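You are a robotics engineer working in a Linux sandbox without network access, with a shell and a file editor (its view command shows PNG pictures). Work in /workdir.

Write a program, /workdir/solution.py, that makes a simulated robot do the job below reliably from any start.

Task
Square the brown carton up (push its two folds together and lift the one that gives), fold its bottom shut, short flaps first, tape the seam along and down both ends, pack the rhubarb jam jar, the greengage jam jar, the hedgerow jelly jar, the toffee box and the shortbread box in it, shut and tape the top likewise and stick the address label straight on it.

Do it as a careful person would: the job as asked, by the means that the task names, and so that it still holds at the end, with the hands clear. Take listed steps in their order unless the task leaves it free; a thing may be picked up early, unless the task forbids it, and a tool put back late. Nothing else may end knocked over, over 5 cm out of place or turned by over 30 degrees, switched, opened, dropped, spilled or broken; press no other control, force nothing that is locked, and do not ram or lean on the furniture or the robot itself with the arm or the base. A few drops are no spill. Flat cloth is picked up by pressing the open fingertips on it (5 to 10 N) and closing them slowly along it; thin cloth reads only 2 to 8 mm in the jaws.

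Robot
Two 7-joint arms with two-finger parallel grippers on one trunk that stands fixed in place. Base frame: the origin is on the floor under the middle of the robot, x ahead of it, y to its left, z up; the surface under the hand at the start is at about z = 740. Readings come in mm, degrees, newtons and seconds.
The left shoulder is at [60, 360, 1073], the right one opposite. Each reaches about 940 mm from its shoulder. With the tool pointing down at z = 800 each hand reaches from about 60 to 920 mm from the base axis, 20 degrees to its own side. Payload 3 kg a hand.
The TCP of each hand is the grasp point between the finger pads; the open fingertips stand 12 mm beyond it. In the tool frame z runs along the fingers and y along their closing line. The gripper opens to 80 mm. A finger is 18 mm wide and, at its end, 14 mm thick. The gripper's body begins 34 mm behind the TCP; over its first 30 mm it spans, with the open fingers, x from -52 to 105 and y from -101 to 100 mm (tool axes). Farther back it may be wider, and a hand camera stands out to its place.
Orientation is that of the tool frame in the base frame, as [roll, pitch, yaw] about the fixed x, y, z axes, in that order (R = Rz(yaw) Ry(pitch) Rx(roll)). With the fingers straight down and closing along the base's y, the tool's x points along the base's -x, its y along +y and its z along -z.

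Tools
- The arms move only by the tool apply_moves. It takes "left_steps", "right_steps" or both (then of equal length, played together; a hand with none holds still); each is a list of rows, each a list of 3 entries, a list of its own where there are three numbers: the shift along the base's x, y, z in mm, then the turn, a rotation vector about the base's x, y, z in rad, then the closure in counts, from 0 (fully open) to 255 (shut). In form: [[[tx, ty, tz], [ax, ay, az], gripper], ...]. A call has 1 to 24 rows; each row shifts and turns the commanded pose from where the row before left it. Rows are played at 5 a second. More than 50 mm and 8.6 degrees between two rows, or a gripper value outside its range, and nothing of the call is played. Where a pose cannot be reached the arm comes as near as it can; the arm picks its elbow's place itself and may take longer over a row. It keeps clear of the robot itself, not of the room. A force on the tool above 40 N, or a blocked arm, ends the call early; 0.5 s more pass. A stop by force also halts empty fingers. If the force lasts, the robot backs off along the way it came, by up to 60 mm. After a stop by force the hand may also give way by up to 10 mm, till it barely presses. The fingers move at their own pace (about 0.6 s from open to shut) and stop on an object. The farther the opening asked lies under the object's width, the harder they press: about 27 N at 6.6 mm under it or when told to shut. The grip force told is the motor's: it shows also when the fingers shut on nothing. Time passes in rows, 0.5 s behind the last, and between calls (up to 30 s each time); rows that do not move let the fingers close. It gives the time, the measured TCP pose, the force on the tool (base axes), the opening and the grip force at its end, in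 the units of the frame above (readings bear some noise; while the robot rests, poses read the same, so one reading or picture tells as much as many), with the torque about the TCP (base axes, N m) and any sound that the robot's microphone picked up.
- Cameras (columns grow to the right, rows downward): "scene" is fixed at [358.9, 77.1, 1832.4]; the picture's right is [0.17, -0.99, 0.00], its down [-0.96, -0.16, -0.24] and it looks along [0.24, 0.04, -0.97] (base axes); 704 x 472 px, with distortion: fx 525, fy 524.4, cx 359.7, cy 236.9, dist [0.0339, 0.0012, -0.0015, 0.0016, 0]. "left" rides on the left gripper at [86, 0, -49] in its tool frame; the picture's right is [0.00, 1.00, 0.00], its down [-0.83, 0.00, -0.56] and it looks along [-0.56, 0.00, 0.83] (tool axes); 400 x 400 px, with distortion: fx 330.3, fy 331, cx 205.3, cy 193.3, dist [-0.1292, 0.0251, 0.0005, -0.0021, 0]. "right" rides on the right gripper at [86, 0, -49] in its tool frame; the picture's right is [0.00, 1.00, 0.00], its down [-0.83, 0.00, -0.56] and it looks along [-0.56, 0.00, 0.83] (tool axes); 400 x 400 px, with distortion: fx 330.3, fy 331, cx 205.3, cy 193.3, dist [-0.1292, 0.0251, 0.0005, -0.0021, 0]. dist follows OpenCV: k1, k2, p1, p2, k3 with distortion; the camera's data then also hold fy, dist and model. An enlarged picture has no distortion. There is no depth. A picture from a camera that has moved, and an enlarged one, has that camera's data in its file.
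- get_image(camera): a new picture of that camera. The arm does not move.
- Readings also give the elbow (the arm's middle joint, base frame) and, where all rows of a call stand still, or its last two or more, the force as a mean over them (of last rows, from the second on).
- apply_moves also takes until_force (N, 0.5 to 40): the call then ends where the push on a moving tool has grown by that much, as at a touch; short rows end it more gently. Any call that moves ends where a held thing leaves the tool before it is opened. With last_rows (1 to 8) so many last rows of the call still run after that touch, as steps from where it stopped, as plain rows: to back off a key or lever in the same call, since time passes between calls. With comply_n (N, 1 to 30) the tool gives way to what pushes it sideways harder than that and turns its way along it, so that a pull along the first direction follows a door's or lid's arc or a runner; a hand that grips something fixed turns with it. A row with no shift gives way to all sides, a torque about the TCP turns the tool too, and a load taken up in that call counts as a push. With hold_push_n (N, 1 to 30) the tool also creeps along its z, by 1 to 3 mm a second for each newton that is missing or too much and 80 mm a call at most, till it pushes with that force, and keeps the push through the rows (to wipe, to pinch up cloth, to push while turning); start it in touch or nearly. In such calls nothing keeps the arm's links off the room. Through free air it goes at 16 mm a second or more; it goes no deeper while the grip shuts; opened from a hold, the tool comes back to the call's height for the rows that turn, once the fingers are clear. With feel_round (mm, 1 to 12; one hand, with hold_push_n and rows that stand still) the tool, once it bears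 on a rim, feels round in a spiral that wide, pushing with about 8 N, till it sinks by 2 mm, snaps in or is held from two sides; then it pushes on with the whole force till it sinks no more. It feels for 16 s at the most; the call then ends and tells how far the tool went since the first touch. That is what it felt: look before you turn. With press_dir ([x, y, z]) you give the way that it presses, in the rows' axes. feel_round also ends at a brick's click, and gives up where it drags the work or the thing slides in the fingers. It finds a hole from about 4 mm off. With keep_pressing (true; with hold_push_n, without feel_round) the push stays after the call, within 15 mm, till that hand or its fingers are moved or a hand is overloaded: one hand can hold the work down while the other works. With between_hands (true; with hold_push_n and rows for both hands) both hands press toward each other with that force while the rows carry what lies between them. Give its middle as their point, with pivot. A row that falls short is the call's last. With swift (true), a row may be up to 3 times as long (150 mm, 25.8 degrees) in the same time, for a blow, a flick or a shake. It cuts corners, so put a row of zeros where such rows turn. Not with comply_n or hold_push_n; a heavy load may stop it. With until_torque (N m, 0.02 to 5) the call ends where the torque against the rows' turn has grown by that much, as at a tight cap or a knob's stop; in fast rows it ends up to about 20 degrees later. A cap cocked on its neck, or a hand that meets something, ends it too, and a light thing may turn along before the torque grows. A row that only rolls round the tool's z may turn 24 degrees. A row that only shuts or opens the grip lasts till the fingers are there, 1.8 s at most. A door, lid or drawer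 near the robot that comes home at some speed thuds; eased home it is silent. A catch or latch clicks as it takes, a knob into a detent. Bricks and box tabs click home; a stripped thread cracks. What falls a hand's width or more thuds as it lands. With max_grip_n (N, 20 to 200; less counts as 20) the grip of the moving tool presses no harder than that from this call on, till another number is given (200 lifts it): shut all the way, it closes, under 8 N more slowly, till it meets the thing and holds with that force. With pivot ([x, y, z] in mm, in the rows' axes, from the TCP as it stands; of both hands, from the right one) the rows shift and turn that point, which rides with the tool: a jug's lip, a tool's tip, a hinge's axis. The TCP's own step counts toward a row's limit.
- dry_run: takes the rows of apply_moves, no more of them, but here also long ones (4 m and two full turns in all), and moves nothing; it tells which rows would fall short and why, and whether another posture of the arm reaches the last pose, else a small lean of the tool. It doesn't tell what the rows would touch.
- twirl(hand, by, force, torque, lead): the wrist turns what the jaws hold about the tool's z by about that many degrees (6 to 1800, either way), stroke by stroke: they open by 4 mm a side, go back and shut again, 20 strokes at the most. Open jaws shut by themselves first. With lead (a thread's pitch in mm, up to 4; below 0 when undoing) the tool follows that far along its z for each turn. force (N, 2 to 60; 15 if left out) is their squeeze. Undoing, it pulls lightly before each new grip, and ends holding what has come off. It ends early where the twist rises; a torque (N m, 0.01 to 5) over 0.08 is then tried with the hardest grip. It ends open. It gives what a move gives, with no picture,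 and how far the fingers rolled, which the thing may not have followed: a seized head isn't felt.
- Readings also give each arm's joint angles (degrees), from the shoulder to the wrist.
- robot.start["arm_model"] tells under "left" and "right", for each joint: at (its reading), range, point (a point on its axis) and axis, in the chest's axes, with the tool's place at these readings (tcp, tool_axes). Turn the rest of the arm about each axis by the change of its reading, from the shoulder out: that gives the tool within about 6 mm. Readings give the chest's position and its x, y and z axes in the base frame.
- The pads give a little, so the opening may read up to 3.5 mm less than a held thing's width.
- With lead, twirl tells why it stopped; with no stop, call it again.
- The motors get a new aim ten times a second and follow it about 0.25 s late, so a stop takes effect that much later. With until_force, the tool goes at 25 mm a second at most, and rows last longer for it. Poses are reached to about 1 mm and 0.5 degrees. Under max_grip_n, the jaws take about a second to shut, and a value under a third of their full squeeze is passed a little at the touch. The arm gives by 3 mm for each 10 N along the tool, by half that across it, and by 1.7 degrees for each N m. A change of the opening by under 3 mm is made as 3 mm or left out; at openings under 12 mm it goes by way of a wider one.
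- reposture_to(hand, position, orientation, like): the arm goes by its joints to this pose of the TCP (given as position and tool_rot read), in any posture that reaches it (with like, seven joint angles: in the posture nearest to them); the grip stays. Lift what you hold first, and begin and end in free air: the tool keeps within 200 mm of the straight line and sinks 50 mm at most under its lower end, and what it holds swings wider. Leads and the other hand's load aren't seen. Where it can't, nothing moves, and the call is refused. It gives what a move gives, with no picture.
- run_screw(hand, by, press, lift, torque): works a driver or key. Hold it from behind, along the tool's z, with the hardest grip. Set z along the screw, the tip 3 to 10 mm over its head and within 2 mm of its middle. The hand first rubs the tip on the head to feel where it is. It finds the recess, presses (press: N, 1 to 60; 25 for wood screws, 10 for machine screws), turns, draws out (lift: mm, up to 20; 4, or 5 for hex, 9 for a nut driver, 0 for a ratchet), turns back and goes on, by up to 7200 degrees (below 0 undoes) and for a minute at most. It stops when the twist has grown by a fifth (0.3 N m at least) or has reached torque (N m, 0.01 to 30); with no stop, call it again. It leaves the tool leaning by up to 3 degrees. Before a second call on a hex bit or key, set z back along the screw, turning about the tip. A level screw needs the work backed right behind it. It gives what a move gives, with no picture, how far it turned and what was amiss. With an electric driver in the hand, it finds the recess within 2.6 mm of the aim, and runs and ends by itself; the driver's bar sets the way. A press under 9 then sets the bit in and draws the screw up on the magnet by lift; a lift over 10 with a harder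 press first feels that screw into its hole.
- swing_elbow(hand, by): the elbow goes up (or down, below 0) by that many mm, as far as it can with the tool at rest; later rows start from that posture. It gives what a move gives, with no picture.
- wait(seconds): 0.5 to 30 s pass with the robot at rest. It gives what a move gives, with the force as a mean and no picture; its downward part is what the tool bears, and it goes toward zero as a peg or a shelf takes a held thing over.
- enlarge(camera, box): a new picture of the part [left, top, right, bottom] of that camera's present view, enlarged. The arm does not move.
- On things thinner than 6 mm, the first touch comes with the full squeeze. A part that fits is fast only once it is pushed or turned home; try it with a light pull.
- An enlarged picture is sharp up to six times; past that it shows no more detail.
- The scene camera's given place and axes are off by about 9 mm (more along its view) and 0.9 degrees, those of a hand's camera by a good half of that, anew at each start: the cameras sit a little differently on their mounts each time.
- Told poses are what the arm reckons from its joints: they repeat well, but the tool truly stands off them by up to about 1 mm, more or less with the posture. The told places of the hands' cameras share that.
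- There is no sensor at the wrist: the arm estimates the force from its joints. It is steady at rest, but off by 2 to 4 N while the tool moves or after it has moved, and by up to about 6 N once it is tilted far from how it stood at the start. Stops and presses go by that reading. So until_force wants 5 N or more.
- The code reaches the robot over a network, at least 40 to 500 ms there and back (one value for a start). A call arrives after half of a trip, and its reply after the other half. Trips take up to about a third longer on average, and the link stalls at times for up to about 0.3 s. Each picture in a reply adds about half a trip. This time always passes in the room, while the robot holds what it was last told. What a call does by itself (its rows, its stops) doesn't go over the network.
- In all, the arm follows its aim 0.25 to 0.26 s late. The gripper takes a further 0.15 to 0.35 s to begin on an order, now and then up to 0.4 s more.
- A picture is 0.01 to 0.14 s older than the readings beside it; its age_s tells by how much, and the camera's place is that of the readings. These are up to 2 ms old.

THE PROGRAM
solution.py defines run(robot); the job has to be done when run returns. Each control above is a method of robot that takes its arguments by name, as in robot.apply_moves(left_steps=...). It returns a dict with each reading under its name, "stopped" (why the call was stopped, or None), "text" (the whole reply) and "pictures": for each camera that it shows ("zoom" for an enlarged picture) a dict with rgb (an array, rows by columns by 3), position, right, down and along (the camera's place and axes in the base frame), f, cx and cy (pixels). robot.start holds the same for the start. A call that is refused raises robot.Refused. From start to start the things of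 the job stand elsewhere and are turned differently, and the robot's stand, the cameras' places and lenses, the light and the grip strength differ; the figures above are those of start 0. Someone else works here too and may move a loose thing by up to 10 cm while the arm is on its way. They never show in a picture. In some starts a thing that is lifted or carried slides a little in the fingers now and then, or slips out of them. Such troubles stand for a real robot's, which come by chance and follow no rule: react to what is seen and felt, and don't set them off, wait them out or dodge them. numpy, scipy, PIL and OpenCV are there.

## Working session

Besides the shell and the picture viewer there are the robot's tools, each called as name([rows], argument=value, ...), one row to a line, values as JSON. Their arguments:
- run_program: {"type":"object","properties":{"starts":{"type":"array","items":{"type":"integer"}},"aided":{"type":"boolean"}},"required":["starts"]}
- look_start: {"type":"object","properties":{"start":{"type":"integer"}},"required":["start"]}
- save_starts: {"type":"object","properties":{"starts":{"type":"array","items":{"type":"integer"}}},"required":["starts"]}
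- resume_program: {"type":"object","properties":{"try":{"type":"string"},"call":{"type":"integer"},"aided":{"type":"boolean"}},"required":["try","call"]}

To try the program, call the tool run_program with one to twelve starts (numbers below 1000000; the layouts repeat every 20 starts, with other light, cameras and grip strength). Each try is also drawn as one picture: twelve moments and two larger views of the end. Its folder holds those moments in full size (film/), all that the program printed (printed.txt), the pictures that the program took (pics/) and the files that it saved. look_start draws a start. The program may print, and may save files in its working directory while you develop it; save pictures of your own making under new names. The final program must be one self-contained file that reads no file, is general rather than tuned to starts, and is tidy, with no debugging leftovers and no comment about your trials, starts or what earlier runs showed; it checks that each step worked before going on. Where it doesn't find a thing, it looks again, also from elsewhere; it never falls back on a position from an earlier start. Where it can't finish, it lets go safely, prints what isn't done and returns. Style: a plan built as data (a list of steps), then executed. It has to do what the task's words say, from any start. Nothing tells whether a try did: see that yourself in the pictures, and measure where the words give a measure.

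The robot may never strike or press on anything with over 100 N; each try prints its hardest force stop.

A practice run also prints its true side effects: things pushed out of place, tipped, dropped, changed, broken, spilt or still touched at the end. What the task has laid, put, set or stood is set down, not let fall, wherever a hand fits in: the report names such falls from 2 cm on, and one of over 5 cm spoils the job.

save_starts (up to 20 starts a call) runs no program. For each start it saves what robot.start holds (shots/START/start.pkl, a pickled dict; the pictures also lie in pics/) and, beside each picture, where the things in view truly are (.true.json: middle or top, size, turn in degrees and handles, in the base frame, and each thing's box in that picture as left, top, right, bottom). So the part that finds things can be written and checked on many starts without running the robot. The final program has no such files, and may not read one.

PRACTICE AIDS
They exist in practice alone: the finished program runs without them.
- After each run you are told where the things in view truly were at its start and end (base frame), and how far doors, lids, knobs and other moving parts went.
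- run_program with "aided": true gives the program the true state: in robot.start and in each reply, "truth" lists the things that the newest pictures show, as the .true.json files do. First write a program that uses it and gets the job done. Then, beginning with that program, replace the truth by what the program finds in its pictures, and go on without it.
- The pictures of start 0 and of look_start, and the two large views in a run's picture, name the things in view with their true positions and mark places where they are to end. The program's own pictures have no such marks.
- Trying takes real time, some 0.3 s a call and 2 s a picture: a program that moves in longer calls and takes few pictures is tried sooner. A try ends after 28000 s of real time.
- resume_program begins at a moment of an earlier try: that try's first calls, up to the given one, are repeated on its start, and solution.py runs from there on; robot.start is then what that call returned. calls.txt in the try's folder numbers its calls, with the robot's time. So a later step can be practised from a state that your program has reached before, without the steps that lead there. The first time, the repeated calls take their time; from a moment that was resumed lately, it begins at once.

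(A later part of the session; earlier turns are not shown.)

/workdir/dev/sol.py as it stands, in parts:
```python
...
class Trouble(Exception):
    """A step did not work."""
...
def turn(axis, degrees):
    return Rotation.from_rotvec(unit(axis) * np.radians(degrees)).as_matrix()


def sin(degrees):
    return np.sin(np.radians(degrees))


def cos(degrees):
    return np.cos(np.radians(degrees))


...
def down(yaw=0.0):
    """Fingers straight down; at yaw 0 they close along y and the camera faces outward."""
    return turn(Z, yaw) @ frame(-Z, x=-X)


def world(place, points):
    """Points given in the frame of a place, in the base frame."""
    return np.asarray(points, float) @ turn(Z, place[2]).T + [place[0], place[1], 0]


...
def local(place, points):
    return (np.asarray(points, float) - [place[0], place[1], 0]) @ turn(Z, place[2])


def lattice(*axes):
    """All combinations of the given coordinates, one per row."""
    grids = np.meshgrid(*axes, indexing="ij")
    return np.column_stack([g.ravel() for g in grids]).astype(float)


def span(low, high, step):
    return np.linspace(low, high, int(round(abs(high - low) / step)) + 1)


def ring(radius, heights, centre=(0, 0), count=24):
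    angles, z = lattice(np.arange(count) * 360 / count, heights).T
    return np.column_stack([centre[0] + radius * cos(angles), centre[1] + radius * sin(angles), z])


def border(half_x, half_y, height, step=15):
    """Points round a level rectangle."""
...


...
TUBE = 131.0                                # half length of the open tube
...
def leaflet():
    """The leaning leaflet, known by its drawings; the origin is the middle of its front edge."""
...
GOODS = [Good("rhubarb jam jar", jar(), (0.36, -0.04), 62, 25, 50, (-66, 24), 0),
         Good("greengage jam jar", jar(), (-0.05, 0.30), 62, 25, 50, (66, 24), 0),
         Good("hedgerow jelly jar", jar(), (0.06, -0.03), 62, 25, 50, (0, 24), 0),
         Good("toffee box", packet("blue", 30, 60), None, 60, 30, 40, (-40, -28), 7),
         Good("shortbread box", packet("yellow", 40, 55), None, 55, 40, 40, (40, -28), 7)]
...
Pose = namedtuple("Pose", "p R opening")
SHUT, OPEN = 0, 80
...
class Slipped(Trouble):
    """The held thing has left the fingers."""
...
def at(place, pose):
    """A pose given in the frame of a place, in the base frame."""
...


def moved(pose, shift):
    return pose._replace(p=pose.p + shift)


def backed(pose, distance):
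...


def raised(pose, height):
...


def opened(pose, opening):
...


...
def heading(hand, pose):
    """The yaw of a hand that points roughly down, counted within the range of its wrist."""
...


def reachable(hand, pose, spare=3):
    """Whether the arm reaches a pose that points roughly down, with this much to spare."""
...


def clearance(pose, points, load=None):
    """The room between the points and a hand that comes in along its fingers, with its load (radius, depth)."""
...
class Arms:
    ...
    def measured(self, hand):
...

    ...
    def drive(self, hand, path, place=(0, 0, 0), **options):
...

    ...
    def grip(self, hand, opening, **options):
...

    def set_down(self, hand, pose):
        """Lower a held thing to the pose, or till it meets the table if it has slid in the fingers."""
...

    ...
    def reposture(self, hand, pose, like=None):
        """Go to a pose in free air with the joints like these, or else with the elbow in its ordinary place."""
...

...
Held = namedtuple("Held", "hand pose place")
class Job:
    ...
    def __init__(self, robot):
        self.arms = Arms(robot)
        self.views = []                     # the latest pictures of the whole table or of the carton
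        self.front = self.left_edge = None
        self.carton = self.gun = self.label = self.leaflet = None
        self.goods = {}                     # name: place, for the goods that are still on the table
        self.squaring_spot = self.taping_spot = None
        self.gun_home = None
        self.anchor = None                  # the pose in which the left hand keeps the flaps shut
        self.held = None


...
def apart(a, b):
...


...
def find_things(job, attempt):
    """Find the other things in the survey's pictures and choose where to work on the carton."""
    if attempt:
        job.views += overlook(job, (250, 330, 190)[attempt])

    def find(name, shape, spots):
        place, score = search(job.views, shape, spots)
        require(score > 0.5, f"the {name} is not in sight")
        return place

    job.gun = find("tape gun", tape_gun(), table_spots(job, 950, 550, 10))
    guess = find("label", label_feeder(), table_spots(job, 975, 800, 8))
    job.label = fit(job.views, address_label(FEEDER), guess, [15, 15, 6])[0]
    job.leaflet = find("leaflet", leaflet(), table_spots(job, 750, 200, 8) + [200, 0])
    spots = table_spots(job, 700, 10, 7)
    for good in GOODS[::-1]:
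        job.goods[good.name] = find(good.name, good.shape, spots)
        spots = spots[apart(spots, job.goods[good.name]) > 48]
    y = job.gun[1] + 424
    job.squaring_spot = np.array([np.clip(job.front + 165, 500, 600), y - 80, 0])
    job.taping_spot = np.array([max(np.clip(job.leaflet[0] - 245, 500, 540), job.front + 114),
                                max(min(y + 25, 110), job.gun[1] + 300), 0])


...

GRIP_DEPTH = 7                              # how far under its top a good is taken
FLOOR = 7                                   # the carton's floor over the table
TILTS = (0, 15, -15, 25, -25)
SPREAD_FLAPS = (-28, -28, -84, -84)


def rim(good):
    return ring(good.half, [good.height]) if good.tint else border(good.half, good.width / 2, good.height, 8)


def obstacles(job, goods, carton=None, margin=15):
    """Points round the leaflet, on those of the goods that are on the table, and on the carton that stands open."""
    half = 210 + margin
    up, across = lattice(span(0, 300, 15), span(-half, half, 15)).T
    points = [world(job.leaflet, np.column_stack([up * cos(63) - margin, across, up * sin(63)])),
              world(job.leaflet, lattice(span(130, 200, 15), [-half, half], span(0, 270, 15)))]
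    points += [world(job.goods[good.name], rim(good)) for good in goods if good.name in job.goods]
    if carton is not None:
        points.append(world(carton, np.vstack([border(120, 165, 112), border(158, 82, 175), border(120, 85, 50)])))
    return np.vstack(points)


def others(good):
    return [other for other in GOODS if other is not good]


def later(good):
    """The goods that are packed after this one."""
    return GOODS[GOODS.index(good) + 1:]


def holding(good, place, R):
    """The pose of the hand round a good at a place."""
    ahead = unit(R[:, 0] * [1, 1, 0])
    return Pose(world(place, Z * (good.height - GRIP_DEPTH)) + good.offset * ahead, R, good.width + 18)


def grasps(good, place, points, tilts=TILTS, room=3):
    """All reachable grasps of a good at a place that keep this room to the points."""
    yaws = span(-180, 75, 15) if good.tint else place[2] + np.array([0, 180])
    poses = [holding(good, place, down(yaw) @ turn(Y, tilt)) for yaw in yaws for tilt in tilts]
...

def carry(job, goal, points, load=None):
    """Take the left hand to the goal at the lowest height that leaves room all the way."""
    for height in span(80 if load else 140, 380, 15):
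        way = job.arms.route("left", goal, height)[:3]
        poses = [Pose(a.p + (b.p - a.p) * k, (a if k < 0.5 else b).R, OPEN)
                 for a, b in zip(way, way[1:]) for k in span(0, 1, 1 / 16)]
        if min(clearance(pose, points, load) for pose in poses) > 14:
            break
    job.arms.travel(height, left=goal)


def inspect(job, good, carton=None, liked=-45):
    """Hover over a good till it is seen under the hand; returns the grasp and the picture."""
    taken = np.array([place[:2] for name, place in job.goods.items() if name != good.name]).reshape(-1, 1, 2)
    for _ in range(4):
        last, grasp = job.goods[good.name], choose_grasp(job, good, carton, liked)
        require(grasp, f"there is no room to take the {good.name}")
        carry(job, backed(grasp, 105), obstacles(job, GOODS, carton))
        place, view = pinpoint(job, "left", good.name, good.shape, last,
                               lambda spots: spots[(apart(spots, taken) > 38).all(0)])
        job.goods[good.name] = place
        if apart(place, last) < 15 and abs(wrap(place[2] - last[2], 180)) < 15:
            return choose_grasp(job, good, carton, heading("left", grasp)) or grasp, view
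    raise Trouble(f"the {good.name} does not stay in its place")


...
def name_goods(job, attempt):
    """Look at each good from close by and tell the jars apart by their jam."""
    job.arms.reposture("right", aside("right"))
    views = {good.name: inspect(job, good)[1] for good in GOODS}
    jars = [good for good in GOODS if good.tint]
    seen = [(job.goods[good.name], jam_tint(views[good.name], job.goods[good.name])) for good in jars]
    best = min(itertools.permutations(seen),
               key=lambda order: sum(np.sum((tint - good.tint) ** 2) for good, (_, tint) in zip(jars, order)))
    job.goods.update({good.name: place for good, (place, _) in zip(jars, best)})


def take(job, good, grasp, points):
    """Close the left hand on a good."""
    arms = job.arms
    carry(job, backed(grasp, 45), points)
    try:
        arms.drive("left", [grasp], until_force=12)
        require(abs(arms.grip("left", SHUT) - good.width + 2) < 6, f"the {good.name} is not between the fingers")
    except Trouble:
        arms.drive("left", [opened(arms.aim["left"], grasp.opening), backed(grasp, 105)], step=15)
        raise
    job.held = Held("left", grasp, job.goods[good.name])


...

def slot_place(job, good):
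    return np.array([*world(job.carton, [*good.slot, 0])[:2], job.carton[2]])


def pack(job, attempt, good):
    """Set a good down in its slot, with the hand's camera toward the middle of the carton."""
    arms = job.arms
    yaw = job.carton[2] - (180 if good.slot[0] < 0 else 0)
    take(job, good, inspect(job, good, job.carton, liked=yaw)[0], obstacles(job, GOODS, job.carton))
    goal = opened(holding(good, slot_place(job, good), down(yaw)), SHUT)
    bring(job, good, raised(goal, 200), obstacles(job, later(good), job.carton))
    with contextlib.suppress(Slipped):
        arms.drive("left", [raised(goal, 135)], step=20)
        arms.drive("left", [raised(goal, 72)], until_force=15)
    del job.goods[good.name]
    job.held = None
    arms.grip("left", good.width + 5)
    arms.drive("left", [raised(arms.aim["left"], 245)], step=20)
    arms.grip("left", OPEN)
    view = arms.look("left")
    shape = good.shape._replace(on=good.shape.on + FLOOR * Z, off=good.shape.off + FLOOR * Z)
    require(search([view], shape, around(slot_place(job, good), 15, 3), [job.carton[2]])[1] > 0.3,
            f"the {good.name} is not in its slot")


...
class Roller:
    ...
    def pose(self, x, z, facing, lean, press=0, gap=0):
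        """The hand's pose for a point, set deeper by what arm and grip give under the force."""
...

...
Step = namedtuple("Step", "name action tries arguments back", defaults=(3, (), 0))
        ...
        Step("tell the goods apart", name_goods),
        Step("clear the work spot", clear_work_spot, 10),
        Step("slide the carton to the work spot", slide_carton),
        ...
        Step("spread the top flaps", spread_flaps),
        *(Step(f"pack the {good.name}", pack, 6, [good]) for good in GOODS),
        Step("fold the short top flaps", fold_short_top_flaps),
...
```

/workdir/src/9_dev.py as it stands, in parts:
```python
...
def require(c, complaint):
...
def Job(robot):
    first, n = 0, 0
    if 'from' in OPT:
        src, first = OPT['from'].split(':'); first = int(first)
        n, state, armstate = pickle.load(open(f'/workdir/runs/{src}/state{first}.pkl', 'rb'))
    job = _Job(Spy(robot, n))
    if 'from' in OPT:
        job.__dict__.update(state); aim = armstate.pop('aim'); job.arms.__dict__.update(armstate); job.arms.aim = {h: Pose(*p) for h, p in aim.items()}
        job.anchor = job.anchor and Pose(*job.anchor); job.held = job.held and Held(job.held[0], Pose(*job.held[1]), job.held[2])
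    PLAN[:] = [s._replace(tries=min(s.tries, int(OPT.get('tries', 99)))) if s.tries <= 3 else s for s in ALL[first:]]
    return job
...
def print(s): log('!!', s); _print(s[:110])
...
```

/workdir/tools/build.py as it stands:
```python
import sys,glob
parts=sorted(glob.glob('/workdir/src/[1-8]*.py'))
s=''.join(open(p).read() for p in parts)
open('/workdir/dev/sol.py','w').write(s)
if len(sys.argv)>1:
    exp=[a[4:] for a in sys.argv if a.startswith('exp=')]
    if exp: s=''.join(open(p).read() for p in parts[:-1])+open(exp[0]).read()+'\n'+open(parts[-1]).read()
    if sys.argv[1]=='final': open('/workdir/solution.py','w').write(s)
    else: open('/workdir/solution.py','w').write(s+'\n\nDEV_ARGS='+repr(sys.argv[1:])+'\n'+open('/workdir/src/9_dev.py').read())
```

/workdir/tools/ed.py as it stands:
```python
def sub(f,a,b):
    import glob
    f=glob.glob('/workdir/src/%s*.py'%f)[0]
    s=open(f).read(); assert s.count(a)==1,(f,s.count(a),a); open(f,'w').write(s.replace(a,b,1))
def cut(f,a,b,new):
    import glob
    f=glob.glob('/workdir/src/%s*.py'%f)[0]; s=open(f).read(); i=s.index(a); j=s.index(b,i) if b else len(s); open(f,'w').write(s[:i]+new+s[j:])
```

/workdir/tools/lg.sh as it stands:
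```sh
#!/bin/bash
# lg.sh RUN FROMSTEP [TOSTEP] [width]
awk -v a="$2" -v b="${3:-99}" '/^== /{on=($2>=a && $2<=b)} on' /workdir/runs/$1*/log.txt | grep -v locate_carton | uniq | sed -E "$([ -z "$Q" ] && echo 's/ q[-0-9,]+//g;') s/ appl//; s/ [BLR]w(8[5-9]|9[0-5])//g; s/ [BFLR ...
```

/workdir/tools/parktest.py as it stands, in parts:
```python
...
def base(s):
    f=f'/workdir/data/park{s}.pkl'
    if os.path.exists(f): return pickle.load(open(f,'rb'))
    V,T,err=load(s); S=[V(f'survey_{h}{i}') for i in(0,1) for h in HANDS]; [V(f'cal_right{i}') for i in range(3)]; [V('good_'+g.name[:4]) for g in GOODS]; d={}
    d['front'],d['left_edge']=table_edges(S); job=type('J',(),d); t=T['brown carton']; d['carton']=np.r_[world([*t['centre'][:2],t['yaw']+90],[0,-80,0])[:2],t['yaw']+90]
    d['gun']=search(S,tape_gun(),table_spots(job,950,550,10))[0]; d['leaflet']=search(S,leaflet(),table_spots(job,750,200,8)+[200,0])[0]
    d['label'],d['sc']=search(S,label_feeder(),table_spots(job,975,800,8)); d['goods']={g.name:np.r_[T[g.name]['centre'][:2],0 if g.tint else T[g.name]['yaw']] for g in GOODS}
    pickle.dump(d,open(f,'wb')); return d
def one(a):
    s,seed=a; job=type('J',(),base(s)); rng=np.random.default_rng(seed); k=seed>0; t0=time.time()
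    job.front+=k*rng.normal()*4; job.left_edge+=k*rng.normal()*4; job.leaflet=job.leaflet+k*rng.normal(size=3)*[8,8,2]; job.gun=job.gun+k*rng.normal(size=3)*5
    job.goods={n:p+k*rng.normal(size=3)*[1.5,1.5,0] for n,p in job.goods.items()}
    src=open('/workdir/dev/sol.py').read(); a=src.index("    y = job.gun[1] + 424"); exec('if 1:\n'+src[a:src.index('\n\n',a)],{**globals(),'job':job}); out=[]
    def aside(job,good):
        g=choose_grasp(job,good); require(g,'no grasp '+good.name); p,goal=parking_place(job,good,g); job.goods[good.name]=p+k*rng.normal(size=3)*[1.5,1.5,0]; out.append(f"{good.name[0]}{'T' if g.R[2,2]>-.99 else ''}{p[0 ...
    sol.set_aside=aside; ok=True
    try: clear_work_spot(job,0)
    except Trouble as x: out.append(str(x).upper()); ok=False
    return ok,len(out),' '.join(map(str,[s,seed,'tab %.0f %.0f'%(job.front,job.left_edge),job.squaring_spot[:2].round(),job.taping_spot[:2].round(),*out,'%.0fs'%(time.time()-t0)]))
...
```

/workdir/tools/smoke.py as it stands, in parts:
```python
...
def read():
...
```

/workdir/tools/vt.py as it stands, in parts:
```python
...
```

```bash
cd /workdir && F='s/ q[-0-9,]+//g; s/ appl//; s/ [BLR]w(8[5-9]|9[0-5])//g; s/ [BFLR]b(89|90|91)//g; s/ +/ /g'; for r in 055_start3 057_start4 061_start1 061_start4 063_start59; do echo "#### $r"; grep -h -B2 -A7 "left the tool" runs/$r/log.txt | grep -v "^!!\|est \[" | sed -E "$F" | cut -c1-210 | head -11; done; echo; tools/lg.sh 071_start41 20 20 200 | head -30
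```

```text
#### 055_start3
297 take:815 |l 731,374,48 F2,0,2 w58 (545,183,792 y0.0 t90) Ft-85 Rt-25 
298 take:816 |l 731,374,48 F1,-0,2 w39 <shor -9,0,20 t0> (545,183,792 y0.0 t90) Ft-85 Rt-25 
299 carry:770 |l 731,374,205 F1,-1,-0 w0 (545,183,792 y0.0 t90) Ft-85 Rt-25 stopped in row 5 (left hand): the held thing left the tool; the commanded pose is now the measured one
300 set_down:1438 |l 731,374,204 F1,-1,-0 w80 (545,183,792 y0.0 t90) Ft-85 Rt-25 
301 set_down:1439 |l 731,375,265 F1,-0,-0 w80 (545,183,792 y0.0 t90) Ft-85 Rt-25 
302 carry:770 |l 736,379,165 F0,-1,2 w58 (545,183,792 y0.0 t90) Ft-85 Rt-25 
303 carry:770 |l 737,379,152 F-0,-1,1 w58 (545,183,792 y0.0 t90) Ft-85 Rt-25 
 fit yellow [712.9 365. 48.6] -> [712.7 364.3 50.6] [100]
305 carry:770 |l 718,370,153 F1,-0,0 w58 (545,183,792 y0.0 t90) Ft-85 Rt-25 
 fit yellow [715.7 364.3 50.6] -> [712.7 364.6 50.5] [95]
#### 057_start4
61 take:815 |l 545,275,55 F1,0,-2 w68 (516,91,742 y-96.0 t0) Bw178 
62 take:816 |l 545,275,55 F0,0,-2 w50 <rhub 2,-0,24 t0> (516,91,742 y-96.0 t0) Bw178 
63 carry:770 |l 545,315,135 F0,2,-2 w27 (516,91,742 y-96.0 t0) Bw178 stopped in row 4 (left hand): the held thing left the tool; the commanded pose is now the measured one
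64 set_down:1449 |l 543,275,95 F1,0,-1 w0 (516,91,742 y-96.0 t0) Bw178 
65 set_down:1450 |l 543,275,74 F1,1,-0 w0 <rhub -2,-4,43 t0> (516,91,742 y-96.0 t0) Bw178 stopped in row 6 (left hand): the force on the tool passed its limit at 40 N (the readings are from after the stop); the
66 carry:770 |l 546,315,160 F-1,1,-2 w68 (516,91,742 y-96.0 t0) Bw178 
 fit gold [542.1 291. -0. ] -> [541.3 273.6 -0. ] [100]
68 carry:770 |l 542,273,160 F1,1,-2 w68 (516,91,742 y-96.0 t0) Bw178 
 fit gold [538.3 276.6 -0. ] -> [541. 272.5 -0. ] [100]
70 carry:770 |l 542,273,100 F0,1,-1 w68 (516,91,742 y-96.0 t0) Bw178 
#### 061_start1
72 take:835 |l 428,260,53 F1,-2,1 w58 (640,162,742 y-90.0 t0) Bw178 
73 take:836 |l 428,260,53 F1,-2,0 w40 <toff -6,-0,23 t0> (640,162,742 y-90.0 t0) Bw178 
74 carry:792 |l 427,293,135 F1,-2,-2 w0 (640,162,742 y-90.0 t0) stopped in row 5 (left hand): the held thing left the tool; the commanded pose is now the measured one
75 free_hand:1480 |l 427,294,330 F1,-2,-2 w0 (640,162,742 y-90.0 t0) 
76 free_hand:1481 repo |l 427,259,300 F1,0,-0 w0 (640,162,742 y-90.0 t0) 
77 free_hand:1485 |l 427,259,300 F1,0,-0 w58 (640,162,742 y-90.0 t0) 
78 free_hand:1486 |l 427,259,300 F1,0,-0 w58 (640,162,742 y-90.0 t0) 
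== 4 clear the work spot @78 t=147 AGAIN
79 carry:792 |l 427,293,158 F1,-1,-0 w58 (640,162,742 y-90.0 t0) 
#### 061_start4
50 take:835 |l 467,291,56 F0,0,-2 w68 (516,91,742 y-96.0 t0) Bw178 
51 take:836 |l 467,291,56 F1,0,-1 w50 <gree 1,-1,25 t0> (516,91,742 y-96.0 t0) Bw178 
52 carry:792 |l 466,326,137 F1,0,-3 w0 (516,91,742 y-96.0 t0) stopped in row 4 (left hand): the held thing left the tool; the commanded pose is now the measured one
53 free_hand:1480 |l 466,326,330 F2,-0,-2 w0 (516,91,742 y-96.0 t0) 
54 free_hand:1481 repo |l 466,291,300 F0,-0,-1 w0 (516,91,742 y-96.0 t0) 
55 free_hand:1485 |l 467,291,300 F1,0,-2 w68 (516,91,742 y-96.0 t0) 
56 free_hand:1486 |l 467,291,300 F1,0,-2 w68 (516,91,742 y-96.0 t0) 
== 4 clear the work spot @56 t=113 AGAIN
57 carry:792 |l 466,327,160 F0,-0,-1 w68 (516,91,742 y-96.0 t0) 
#### 063_start59
383 grip_handle:1281 |r 470,-219,29 F-0,-1,2 w80 (507,188,792 y-2.0 t90) Bt90 Ft90 Lt90 
384 grip_handle:1282 |r 471,-219,30 F-1,-1,1 w22 <red -39,17,1 t0> (507,188,792 y-2.0 t90) Bt90 Ft90 Lt90 
385 carry_gun:1318 |r 471,-219,120 F-1,1,1 w0 (507,188,792 y-2.0 t90) Bt88 Ft88 Lt90 stopped in row 4 (right hand): the held thing left the tool; the commanded pose is now the measured one
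386 free_hand:1523 |r 471,-220,330 F0,-0,0 w0 (507,188,792 y-2.0 t90) Bt89 Ft88 Lt90 
387 free_hand:1524 repo |r 470,-220,300 F-2,-0,3 w0 (507,188,792 y-2.0 t90) Bt89 Ft89 Lt90 
388 free_hand:1528 |r 470,-219,300 F-1,-0,2 w80 (507,188,792 y-2.0 t90) Bt89 Ft89 Lt90 
389 free_hand:1529 |r 470,-219,300 F-1,-0,2 w80 (507,188,792 y-2.0 t90) Bt89 Ft89 Lt90 
== 23 tape the top @389 t=964 AGAIN
390 hold_shut:1160 |l 420,111,116 F-3,3,26 w50 (507,188,792 y-2.0 t90) Bt90 Ft90 Lt90 

== 20 pack the shortbread box @339 t=821 
340 carry:826 |l 714,376,147 F-0,-0,-1 w58 (543,193,792 y-2.0 t90) Ft-84 Rt-26 ['stops so far: 1, the hardest at 40 N'] 
 fit yellow [730.6 353.7 -48.8] -> [735.9 352.4 -49.5] [100]
342 carry:826 |l 724,366,89 F-1,-1,-1 w58 (543,193,792 y-2.0 t90) Ft-84 Rt-26 ['stops so far: 1, the hardest at 40 N'] 
343 take:869 |l 731,358,45 F-1,-1,0 w58 (543,193,792 y-2.0 t90) Ft-84 Rt-26 ['stops so far: 1, the hardest at 40 N'] 
344 take:870 |l 731,358,46 F-1,-1,0 w39 <shor -2,1,20 t0> (543,193,792 y-2.0 t90) Ft-84 Rt-26 ['stops so far: 1, the hardest at 40 N'] 
345 carry:826 |l 576,83,198 F-2,0,-1 w39 <shor -2,0,19 t15> (543,193,792 y-2.0 t90) Bt-85 Ft-84 Lt-25 Rt-26 ['stops so far: 1, the hardest at 40 N'] 
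346 pack:968 |l 576,82,133 F-2,-0,-2 w39 <shor -3,1,20 t15> (543,193,792 y-2.0 t90) Bt-85 Ft-84 Rt-26 ['stops so far: 1, the hardest at 40 N'] 
347 pack:969 |l 578,82,101 F-2,2,-1 w39 <shor -2,1,20 t15> (543,193,792 y-2.0 t90) Bt-85 Rt-26 ['stops so far: 1, the hardest at 40 N'] stopped in row 2 (left hand): the force on the tool changed by a
!! pack the shortbread box: stopped in row 2 (left hand): the force on the tool changed by as much as was asked
348 free_hand:1607 |l 576,83,331 F-1,0,-1 w39 <shor -2,0,19 t15> (543,193,792 y-2.0 t90) Bt-85 Ft-84 Lt-25 Rt-26 ['stops so far: 1, the hardest at 40 N'] 
349 free_hand:1608 repo |l 732,358,300 F-3,-1,-1 w39 <shor -1,0,19 t0> (543,193,792 y-2.0 t90) Ft-84 Rt-26 ['stops so far: 1, the hardest at 40 N'] 
350 free_hand:1610 |l 731,358,88 F-2,-0,-3 w39 <shor -1,1,19 t0> (543,193,792 y-2.0 t90) Ft-84 Rt-26 ['stops so far: 1, the hardest at 40 N'] 
351 set_down:581 |l 731,358,50 F-1,-1,-0 w39 <shor -2,1,19 t0> (543,193,792 y-2.0 t90) Ft-84 Rt-26 ['stops so far: 1, the hardest at 40 N'] 
352 free_hand:1613 |l 731,358,50 F-1,-1,1 w58 (543,193,792 y-2.0 t90) Ft-84 Rt-26 ['stops so far: 1, the hardest at 40 N'] 
353 free_hand:1614 |l 731,357,200 F-1,-1,-0 w58 (543,193,792 y-2.0 t90) Ft-84 Rt-26 ['stops so far: 1, the hardest at 40 N'] 
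 est [543.7 111.1 -0.8]
== 20 pack the shortbread box @353 t=854 AGAIN
354 carry:826 |l 713,378,150 F-0,0,-1 w58 (543,193,792 y-2.0 t90) Ft-84 Rt-26 ['stops so far: 1, the hardest at 40 N'] 
 fit yellow [732.9 358.4 -49.5] -> [737. 353.3 -49.6] [100]
356 carry:826 |l 731,358,94 F-1,1,0 w58 (543,193,792 y-2.0 t90) Ft-84 Rt-26 ['stops so far: 1, the hardest at 40 N'] 
357 take:869 |l 731,358,48 F-1,-0,0 w58 (543,193,792 y-2.0 t90) Ft-84 Rt-26 ['stops so far: 1, the hardest at 40 N'] 
358 take:870 |l 731,358,49 F-1,-1,-0 w39 <shor -6,1,21 t0> (543,193,792 y-2.0 t90) Ft-84 Rt-26 ['stops so far: 1, the hardest at 40 N'] 
359 carry:826 |l 576,82,200 F-1,-0,-1 w39 <shor -8,0,21 t0> (543,193,792 y-2.0 t90) Bt-85 Ft-84 Lt-25 Rt-26 ['stops so far: 1, the hardest at 40 N'] 
360 pack:968 |l 576,82,136 F-1,0,-1 w39 <shor -7,1,22 t0> (543,193,792 y-2.0 t90) Bt-85 Ft-84 Rt-26 ['stops so far: 1, the hardest at 40 N'] 
361 pack:969 |l 576,82,73 F-0,0,0 w39 <shor -8,0,21 t0> (543,193,792 y-2.0 t90) Bt-86 Rt-26 ['stops so far: 1, the hardest at 40 N'] 
 moved shortbread box 584,82,792 -> 584,82,775 t0 seen 361
362 pack:972 |l 576,82,73 F-1,-0,1 w45 (543,193,792 y-2.0 t90) Bt-86 Rt-26 ['stops so far: 1, the hardest at 40 N'] 
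363 pack:973 |l 576,82,245 F-0,-0,-0 w45 (543,193,792 y-2.0 t90) Bt-85 Ft-84 Lt-25 Rt-26 ['stops so far: 1, the hardest at 40 N'] 
364 pack:974 |l 576,82,246 F-1,-0,-0 w80 (543,193,792 y-2.0 t90) Bt-85 Ft-84 Lt-25 Rt-26 ['stops so far: 1, the hardest at 40 N'] 
```

```bash
cd /workdir && python3 - <<'EOF'
import sys; sys.path.insert(0,'tools')
from ed import *
cut('55','GRIP_DEPTH = 7','def carry(','''GRIP_DEPTH = 7                              # how far under its top a good is taken
FLOOR = 7                                   # the carton's floor over the table
SPREAD_FLAPS = (-28, -28, -84, -84)

# Styles of grasp: the hand's tilt and, on a box, its skew to the sides and the end toward which it is taken.
STRAIGHT = [(0, 0, 0)]
TILTED = lattice((0, 15, -15, 25, -25), [0], [0])
AWKWARD = lattice((0, 15, -15, 25, -25, 35, -35), (0, 15, -15, 30, -30), (0, 1, -1))


def rim(good):
    return ring(good.half, [good.height]) if good.tint else border(good.half, good.width / 2, good.height, 8)


def on_table(job, but=None):
    return [good for good in GOODS if good.name in job.goods and good is not but]


def later(good):
    """The goods that are packed after this one."""
    return GOODS[GOODS.index(good) + 1:]


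def obstacles(job, goods, packing=False, margin=15):
    """Points round the leaflet, on those of the goods that are on the table and, for packing, on the open carton."""
    half = 210 + margin
    up, across = lattice(span(0, 300, 15), span(-half, half, 15)).T
    points = [world(job.leaflet, np.column_stack([up * cos(63) - margin, across, up * sin(63)])),
              world(job.leaflet, lattice(span(130, 200, 15), [-half, half], span(0, 270, 15)))]
    points += [world(job.goods[good.name], rim(good)) for good in goods if good.name in job.goods]
    if packing or job.packing:
        points.append(world(job.carton if job.packing else job.taping_spot,
                            np.vstack([border(120, 165, 112), border(158, 82, 175), border(120, 85, 50)])))
    return np.vstack(points)


def holding(good, place, yaw, tilt=0, skew=0, end=0):
    """The pose of the hand round a good at a place."""
    off_middle = end * (good.half - 12) if end else good.offset
    return Pose(world(place, Z * (good.height - GRIP_DEPTH)) + off_middle * down(yaw)[:, 0],
                down(yaw + skew) @ turn(Y, tilt), good.width + 18 + 0.7 * abs(skew))


def grasps(good, place, points, styles=TILTED, room=3):
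    """All reachable grasps of a good at a place that keep this room to the points."""
    yaws = span(-180, 75, 15) if good.tint else place[2] + np.array([0, 180])
    poses = [holding(good, place, yaw, *style) for yaw in yaws for style in styles if not (good.tint and any(style[1:]))]
    return [pose for pose in poses if reachable("left", pose, room) and reachable("left", backed(pose, 105), room)
            and clearance(pose, points) > room]


def choose_grasp(job, good, liked=-45):
    """A grasp that is as straight as may be, roomy and near the liked yaw, or None; at a pinch, close to the leaflet."""
    for styles, margin in ((TILTED, 15), (TILTED, 5), (TILTED, -5), (AWKWARD, 5), (AWKWARD, -5), (AWKWARD, -20)):
        points = obstacles(job, on_table(job, good), margin=margin)
        poses = grasps(good, job.goods[good.name], points, styles)
        if poses:
            return max(poses, key=lambda grasp: min(clearance(grasp, points), 12) - 400 * grasp.R[2, 2] - grasp.opening
                       - abs(heading("left", grasp) - liked) / 200)
    return None


''')
sub('55','def inspect(job, good, carton=None, liked=-45):','def inspect(job, good, liked=-45):')
sub('55','choose_grasp(job, good, carton, liked)','choose_grasp(job, good, liked)')
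sub('55','carry(job, backed(grasp, 105), obstacles(job, GOODS, carton))','carry(job, backed(grasp, 105), obstacles(job, GOODS))')
sub('55','choose_grasp(job, good, carton, heading("left", grasp))','choose_grasp(job, good, heading("left", grasp))')
cut('55','def take(job','def slot_place','''def take(job, good, grasp):
    """Close the left hand on a good."""
    arms = job.arms
    carry(job, backed(grasp, 45), obstacles(job, GOODS))
    try:
        arms.drive("left", [grasp], until_force=12)
        require(good.width - 8 < arms.grip("left", SHUT) < grasp.opening - 12, f"the {good.name} is not between the fingers")
    except Trouble:
        arms.drive("left", [opened(arms.aim["left"], grasp.opening), backed(grasp, 105)], step=15)
        raise
    job.held = Held("left", grasp, job.goods[good.name])


def bring(job, good, goal):
    """Carry the held good to the goal."""
    load = np.hypot(good.half + apart(job.held.pose.p, job.held.place), good.width / 2), good.height - GRIP_DEPTH
    carry(job, goal, obstacles(job, on_table(job, good)), load)
    if job.arms.measured("left").opening < good.width - 8:
        raise Slipped(f"the {good.name} has slipped out")


def in_the_way(job, points, margin=0):
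    """Whether any of the points (last axis but one) lies where the carton or a hand is yet to pass low."""
    zones = [(job.taping_spot, 190, 150), (job.taping_spot, 125, 215)]
    if not job.packing:
        zones += [(job.squaring_spot, 165, 215), (job.squaring_spot, 112, 318), (job.squaring_spot, 30, 355)]
        zones += [(job.carton + (job.squaring_spot - job.carton) * k, TUBE + 10, 205) for k in span(0, 1, 0.2)]
    busy = False
    for place, half, left in zones:
        seen = local(place, points)
        busy |= (np.abs(seen[..., 0]) < half + margin) & (seen[..., 1] < left + margin)
    return busy.any(-1)


def handy(job, good):
    """Whether a good can be taken straight from above when its turn comes."""
    return bool(grasps(good, job.goods[good.name], obstacles(job, later(good), packing=True), STRAIGHT))


def must_move(job, good):
    return not handy(job, good) or not job.packing and in_the_way(job, world(job.goods[good.name], rim(good)))


def parking_place(job, good, grasp):
    """The nearest free place that leaves every good a grasp for its turn, and the pose to set this one down."""
    here, others = job.goods[good.name], on_table(job, good)
    staying = [other for other in others if not must_move(job, other)]
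    needs = [grasps(other, job.goods[other.name], obstacles(job, staying)) for other in others if other not in staying]
    needs += [grasps(other, job.goods[other.name],
                     obstacles(job, [one for one in later(other) if one is not good], packing=True), STRAIGHT)
              for other in staying if good in later(other)]
    now, then = obstacles(job, others), obstacles(job, later(good), packing=True)
    spots = lattice(span(job.front + 20, 880, 6), span(job.left_edge - 620, job.left_edge - 20, 6), [0])
    neighbours, places = cKDTree(now[:, :2]), []
    for yaw in [here[2]] if good.tint else [here[2], 0, 90]:
        rims = spots[:, None] + world((0, 0, yaw), rim(good))
        free = ((rims[..., 0] > job.front).all(1) & (rims[..., 1] < job.left_edge).all(1)
                & ~in_the_way(job, rims, 5) & (neighbours.query(rims[..., :2])[0].min(1) > 14))
        places += [spot + [0, 0, yaw] for spot in spots[free]]
    for place in sorted(places, key=lambda place: apart(place, here)):
        if (all(any(clearance(pose, world(place, rim(good))) > 8 for pose in need) for need in needs if need)
                and grasps(good, place, then, STRAIGHT, 8)):
            for twist in (0, 45, -45, 90, -90, 135, -135, 180) if good.tint else place[2] - here[2] + span(0, 180, 180):
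                goal = at((*place[:2], twist), moved(grasp, -here * [1, 1, 0]))
                if reachable("left", goal) and reachable("left", raised(goal, 150)) and clearance(goal, now) > 6:
                    return place, opened(goal, SHUT)
    raise Trouble(f"there is no free place for the {good.name}")


def set_aside(job, good):
    """Move a good to a parking place."""
    arms = job.arms
    grasp = inspect(job, good)[0]
    place, goal = parking_place(job, good, grasp)
    take(job, good, grasp)
    bring(job, good, moved(goal, 20 * Z))
    arms.set_down("left", moved(goal, Z / 2))
    job.goods[good.name], job.held = place, None
    arms.grip("left", grasp.opening)
    arms.drive("left", [backed(arms.aim["left"], 60)], step=20)
    inspect(job, good, heading("left", goal))


def make_room(job, attempt, goods=GOODS):
    """Set goods aside till none of these stands where the carton and the hands will go, or is hard to take."""
    for _ in range(3 * len(GOODS)):
        waiting = [good for good in goods if must_move(job, good)]
        if not waiting:
            return
        free = [good for good in on_table(job) if choose_grasp(job, good)]
        require(free, "none of the goods can be taken")
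        spots = np.array([job.goods[good.name] for good in waiting])
        set_aside(job, min(free, key=lambda good: (apart(spots, job.goods[good.name]).min(), -job.goods[good.name][1])))
    raise Trouble("the goods do not stay out of the way")


''')
sub('55','''    take(job, good, inspect(job, good, job.carton, liked=yaw)[0], obstacles(job, GOODS, job.carton))
    goal = opened(holding(good, slot_place(job, good), down(yaw)), SHUT)
    bring(job, good, raised(goal, 200), obstacles(job, later(good), job.carton))
''','''    make_room(job, attempt, [good])
    grasp = inspect(job, good, yaw)[0]
    require(handy(job, good), f"the {good.name} stands where it is hard to take")
    take(job, good, grasp)
    goal = opened(holding(good, slot_place(job, good), yaw), SHUT)
    bring(job, good, raised(goal, 200))
''')
sub('50','''        self.gun_home = None
''','''        self.packing = False                # whether the carton stands open with its flaps spread
        self.gun_home = None
''')
sub('60','''    arms.reposture("right", aside("right"))


def fold_short_top''','''    arms.reposture("right", aside("right"))
    job.packing = True


def fold_short_top''')
sub('80','Step("clear the work spot", clear_work_spot, 10)','Step("clear the work spot", make_room, 10)')
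sub('80','pack, 6, [good]','pack, 8, [good]')
for f in ('tools/parktest.py','tools/smoke.py'):
    s=open(f).read().replace('clear_work_spot','make_room').replace("job=type('J',(),base(s));","job=type('J',(),base(s)); job.packing=False;"); open(f,'w').write(s)
s=open('src/9_dev.py').read()
open('src/9_dev.py','w').write(s.replace("job.__dict__.update(state);","job.__dict__.update(state); job.packing = first > 15;"))
EOF
python3 tools/build.py; cat tools/smoke.py | head -40; time python3 tools/parktest.py 3
```

```text
import sys,os,runpy,pickle; sys.path.insert(0,'/workdir/tools'); os.makedirs('/tmp/smoke',exist_ok=True); os.chdir('/tmp/smoke')
import mock
m=mock.Mock(); m.start['clock']=0; rd=m.read
def read():
    r=rd(); r.update(clock=0,**{h+k:v for h in('left','right') for k,v in(('_joint angles',[0]),('_grasp_force',0))}); return r
m.read=read
def gi(camera): print('smoke ok'); os._exit(0)
m.get_image=gi
runpy.run_path('/workdir/solution.py')['run'](m)
60 60 moves [ 0  0  0 15 29 16]
real	1m13.539s
user	2m17.983s
sys	0m2.702s
```

```bash
cd /workdir && python3 - <<'EOF'
import sys; sys.path.insert(0,'tools')
from ed import *
sub('55','''    needs = [grasps(other, job.goods[other.name], obstacles(job, staying)) for other in others if other not in staying]
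''','''    needs = [grasps(other, job.goods[other.name], obstacles(job, staying))
             or grasps(other, job.goods[other.name], obstacles(job, staying, margin=-5), AWKWARD)
             for other in others if other not in staying]
''')
EOF
python3 tools/build.py; cat > tools/movetest.py <<'EOF'
import sys; sys.path.insert(0,'/workdir/tools')
from vt import *
import sol,os,collections,copy
from multiprocessing import Pool
def base(s): return pickle.load(open(f'/workdir/data/park{s}.pkl','rb'))
def one(s):
    job=type('J',(),base(s)); job.packing=False; rng=np.random.default_rng(s); out=[]
    src=open('/workdir/dev/sol.py').read(); a=src.index("    y = job.gun[1] + 424"); exec('if 1:\n'+src[a:src.index('\n\n',a)],{**globals(),'job':job})
    def aside(job,good):
        g=choose_grasp(job,good); p,goal=parking_place(job,good,g); job.goods[good.name]=p; out.append(f"{good.name[0]} t{np.degrees(np.arccos(-g.R[2,2].clip(-1,1))):.0f} o{g.opening:.0f}")
    sol.set_aside=aside; make_room(job,0); res=[]; job.packing=True; job.carton=job.taping_spot
    for good in GOODS:
        keep=dict(job.goods); home=job.goods[good.name]; oth=obstacles(job,later(good),True,0); tree=cKDTree(oth[:,:2]); n=0
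        while n<5:
            a=rng.uniform(0,360); p=home+rng.uniform(50,100)*np.array([cos(a),sin(a),0]); r=world(p,rim(good))
            l=local(job.leaflet,r); c=local(job.taping_spot,r)
            if tree.query(r[:,:2])[0].min()<10 or r[:,0].min()<job.front or r[:,1].max()>job.left_edge or ((l[:,0]>0)&(abs(l[:,1])<210)).any() or ((abs(c[:,0])<120)&(abs(c[:,1])<165)).any(): continue
            n+=1; job.goods[good.name]=p; out.clear(); ok=True
            try: make_room(job,0,[good])
            except Trouble as x: ok=False; out.append(str(x))
            res.append((ok,len(out),s,good.name[:4],p.round(),out[:2]+out[2:][-1:])); job.goods=dict(keep)
        del job.goods[good.name]
    return res
with Pool(os.cpu_count()) as p: R=sum(p.map(one,range(20)),[])
print(sorted(collections.Counter(r[:2] for r in R).items()))
for r in R:
    if not r[0] or r[1]>1: print(r)
EOF
time python3 tools/movetest.py 2>&1 | head -60
```

```text
[((False, 1), 2), ((False, 16), 11), ((True, 0), 367), ((True, 1), 119), ((True, 2), 1)]
(False, 1, 1, 'shor', array([732., 263., 132.]), ['none of the goods can be taken'])
(False, 16, 2, 'toff', array([783.,  33.,   0.]), ['s t0 o58', 's t0 o58', 'the goods do not stay out of the way'])
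(False, 16, 3, 'toff', array([585., 336.,   0.]), ['s t0 o58', 's t0 o58', 'the goods do not stay out of the way'])
(False, 16, 3, 'toff', array([596., 312.,   0.]), ['s t0 o58', 's t0 o58', 'the goods do not stay out of the way'])
(False, 16, 3, 'toff', array([588., 320.,   0.]), ['s t0 o58', 's t0 o58', 'the goods do not stay out of the way'])
(False, 16, 9, 'hedg', array([717., 224.,   0.]), ['t t0 o58', 't t0 o58', 'the goods do not stay out of the way'])
(False, 16, 9, 'hedg', array([725., 213.,   0.]), ['t t0 o58', 't t0 o58', 'the goods do not stay out of the way'])
(False, 1, 12, 'shor', array([332., 228.,  90.]), ['none of the goods can be taken'])
(False, 16, 13, 'gree', array([343., 262.,   0.]), ['t t0 o58', 't t0 o58', 'the goods do not stay out of the way'])
(False, 16, 13, 'gree', array([308., 287.,   0.]), ['t t0 o58', 't t0 o58', 'the goods do not stay out of the way'])
(True, 2, 14, 'gree', array([603., 338.,   0.]), ['h t0 o68', 'g t25 o68'])
(False, 16, 16, 'hedg', array([758.,  51.,   0.]), ['s t0 o58', 's t0 o58', 'the goods do not stay out of the way'])
(False, 16, 16, 'hedg', array([754.,  87.,   0.]), ['s t0 o58', 's t0 o58', 'the goods do not stay out of the way'])
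(False, 16, 16, 'hedg', array([792.,  38.,   0.]), ['s t0 o58', 's t0 o58', 'the goods do not stay out of the way'])
real	1m51.731s
user	3m22.641s
sys	0m4.765s
```

```bash
cd /workdir && python3 - <<'EOF'
import sys; sys.path.insert(0,'tools')
from ed import *
cut('55','''        waiting = [good for good in goods if must_move''','''    raise Trouble("the goods do not stay out''','''        waiting = np.array([job.goods[good.name] for good in goods if must_move(job, good)])
        if not len(waiting):
            return
        distance = {good.name: apart(waiting, job.goods[good.name]).min() for good in on_table(job)}
        free = [good for good in on_table(job) if distance[good.name] < 160 and choose_grasp(job, good)]
        require(free, "there is no room to take the goods")
        set_aside(job, min(free, key=lambda good: (distance[good.name], -job.goods[good.name][1])))
''')
EOF
python3 tools/build.py && python3 tools/parktest.py 2 && N=1 python3 tools/mock.py | head -3; python3 tools/build.py tries=3; python3 -u tools/smoke.py
```

```text
40 40 moves [ 0  0  0 10 19 11]
[573.  33.   0.] [540. 110.   0.] 296 calls
   fold_long_bottom_flaps:1248 err 0 arms (137, 'body', 'w7') 
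   hold_shut:1236 err 0 arms (109, 'w7', 'body') 
smoke ok
```

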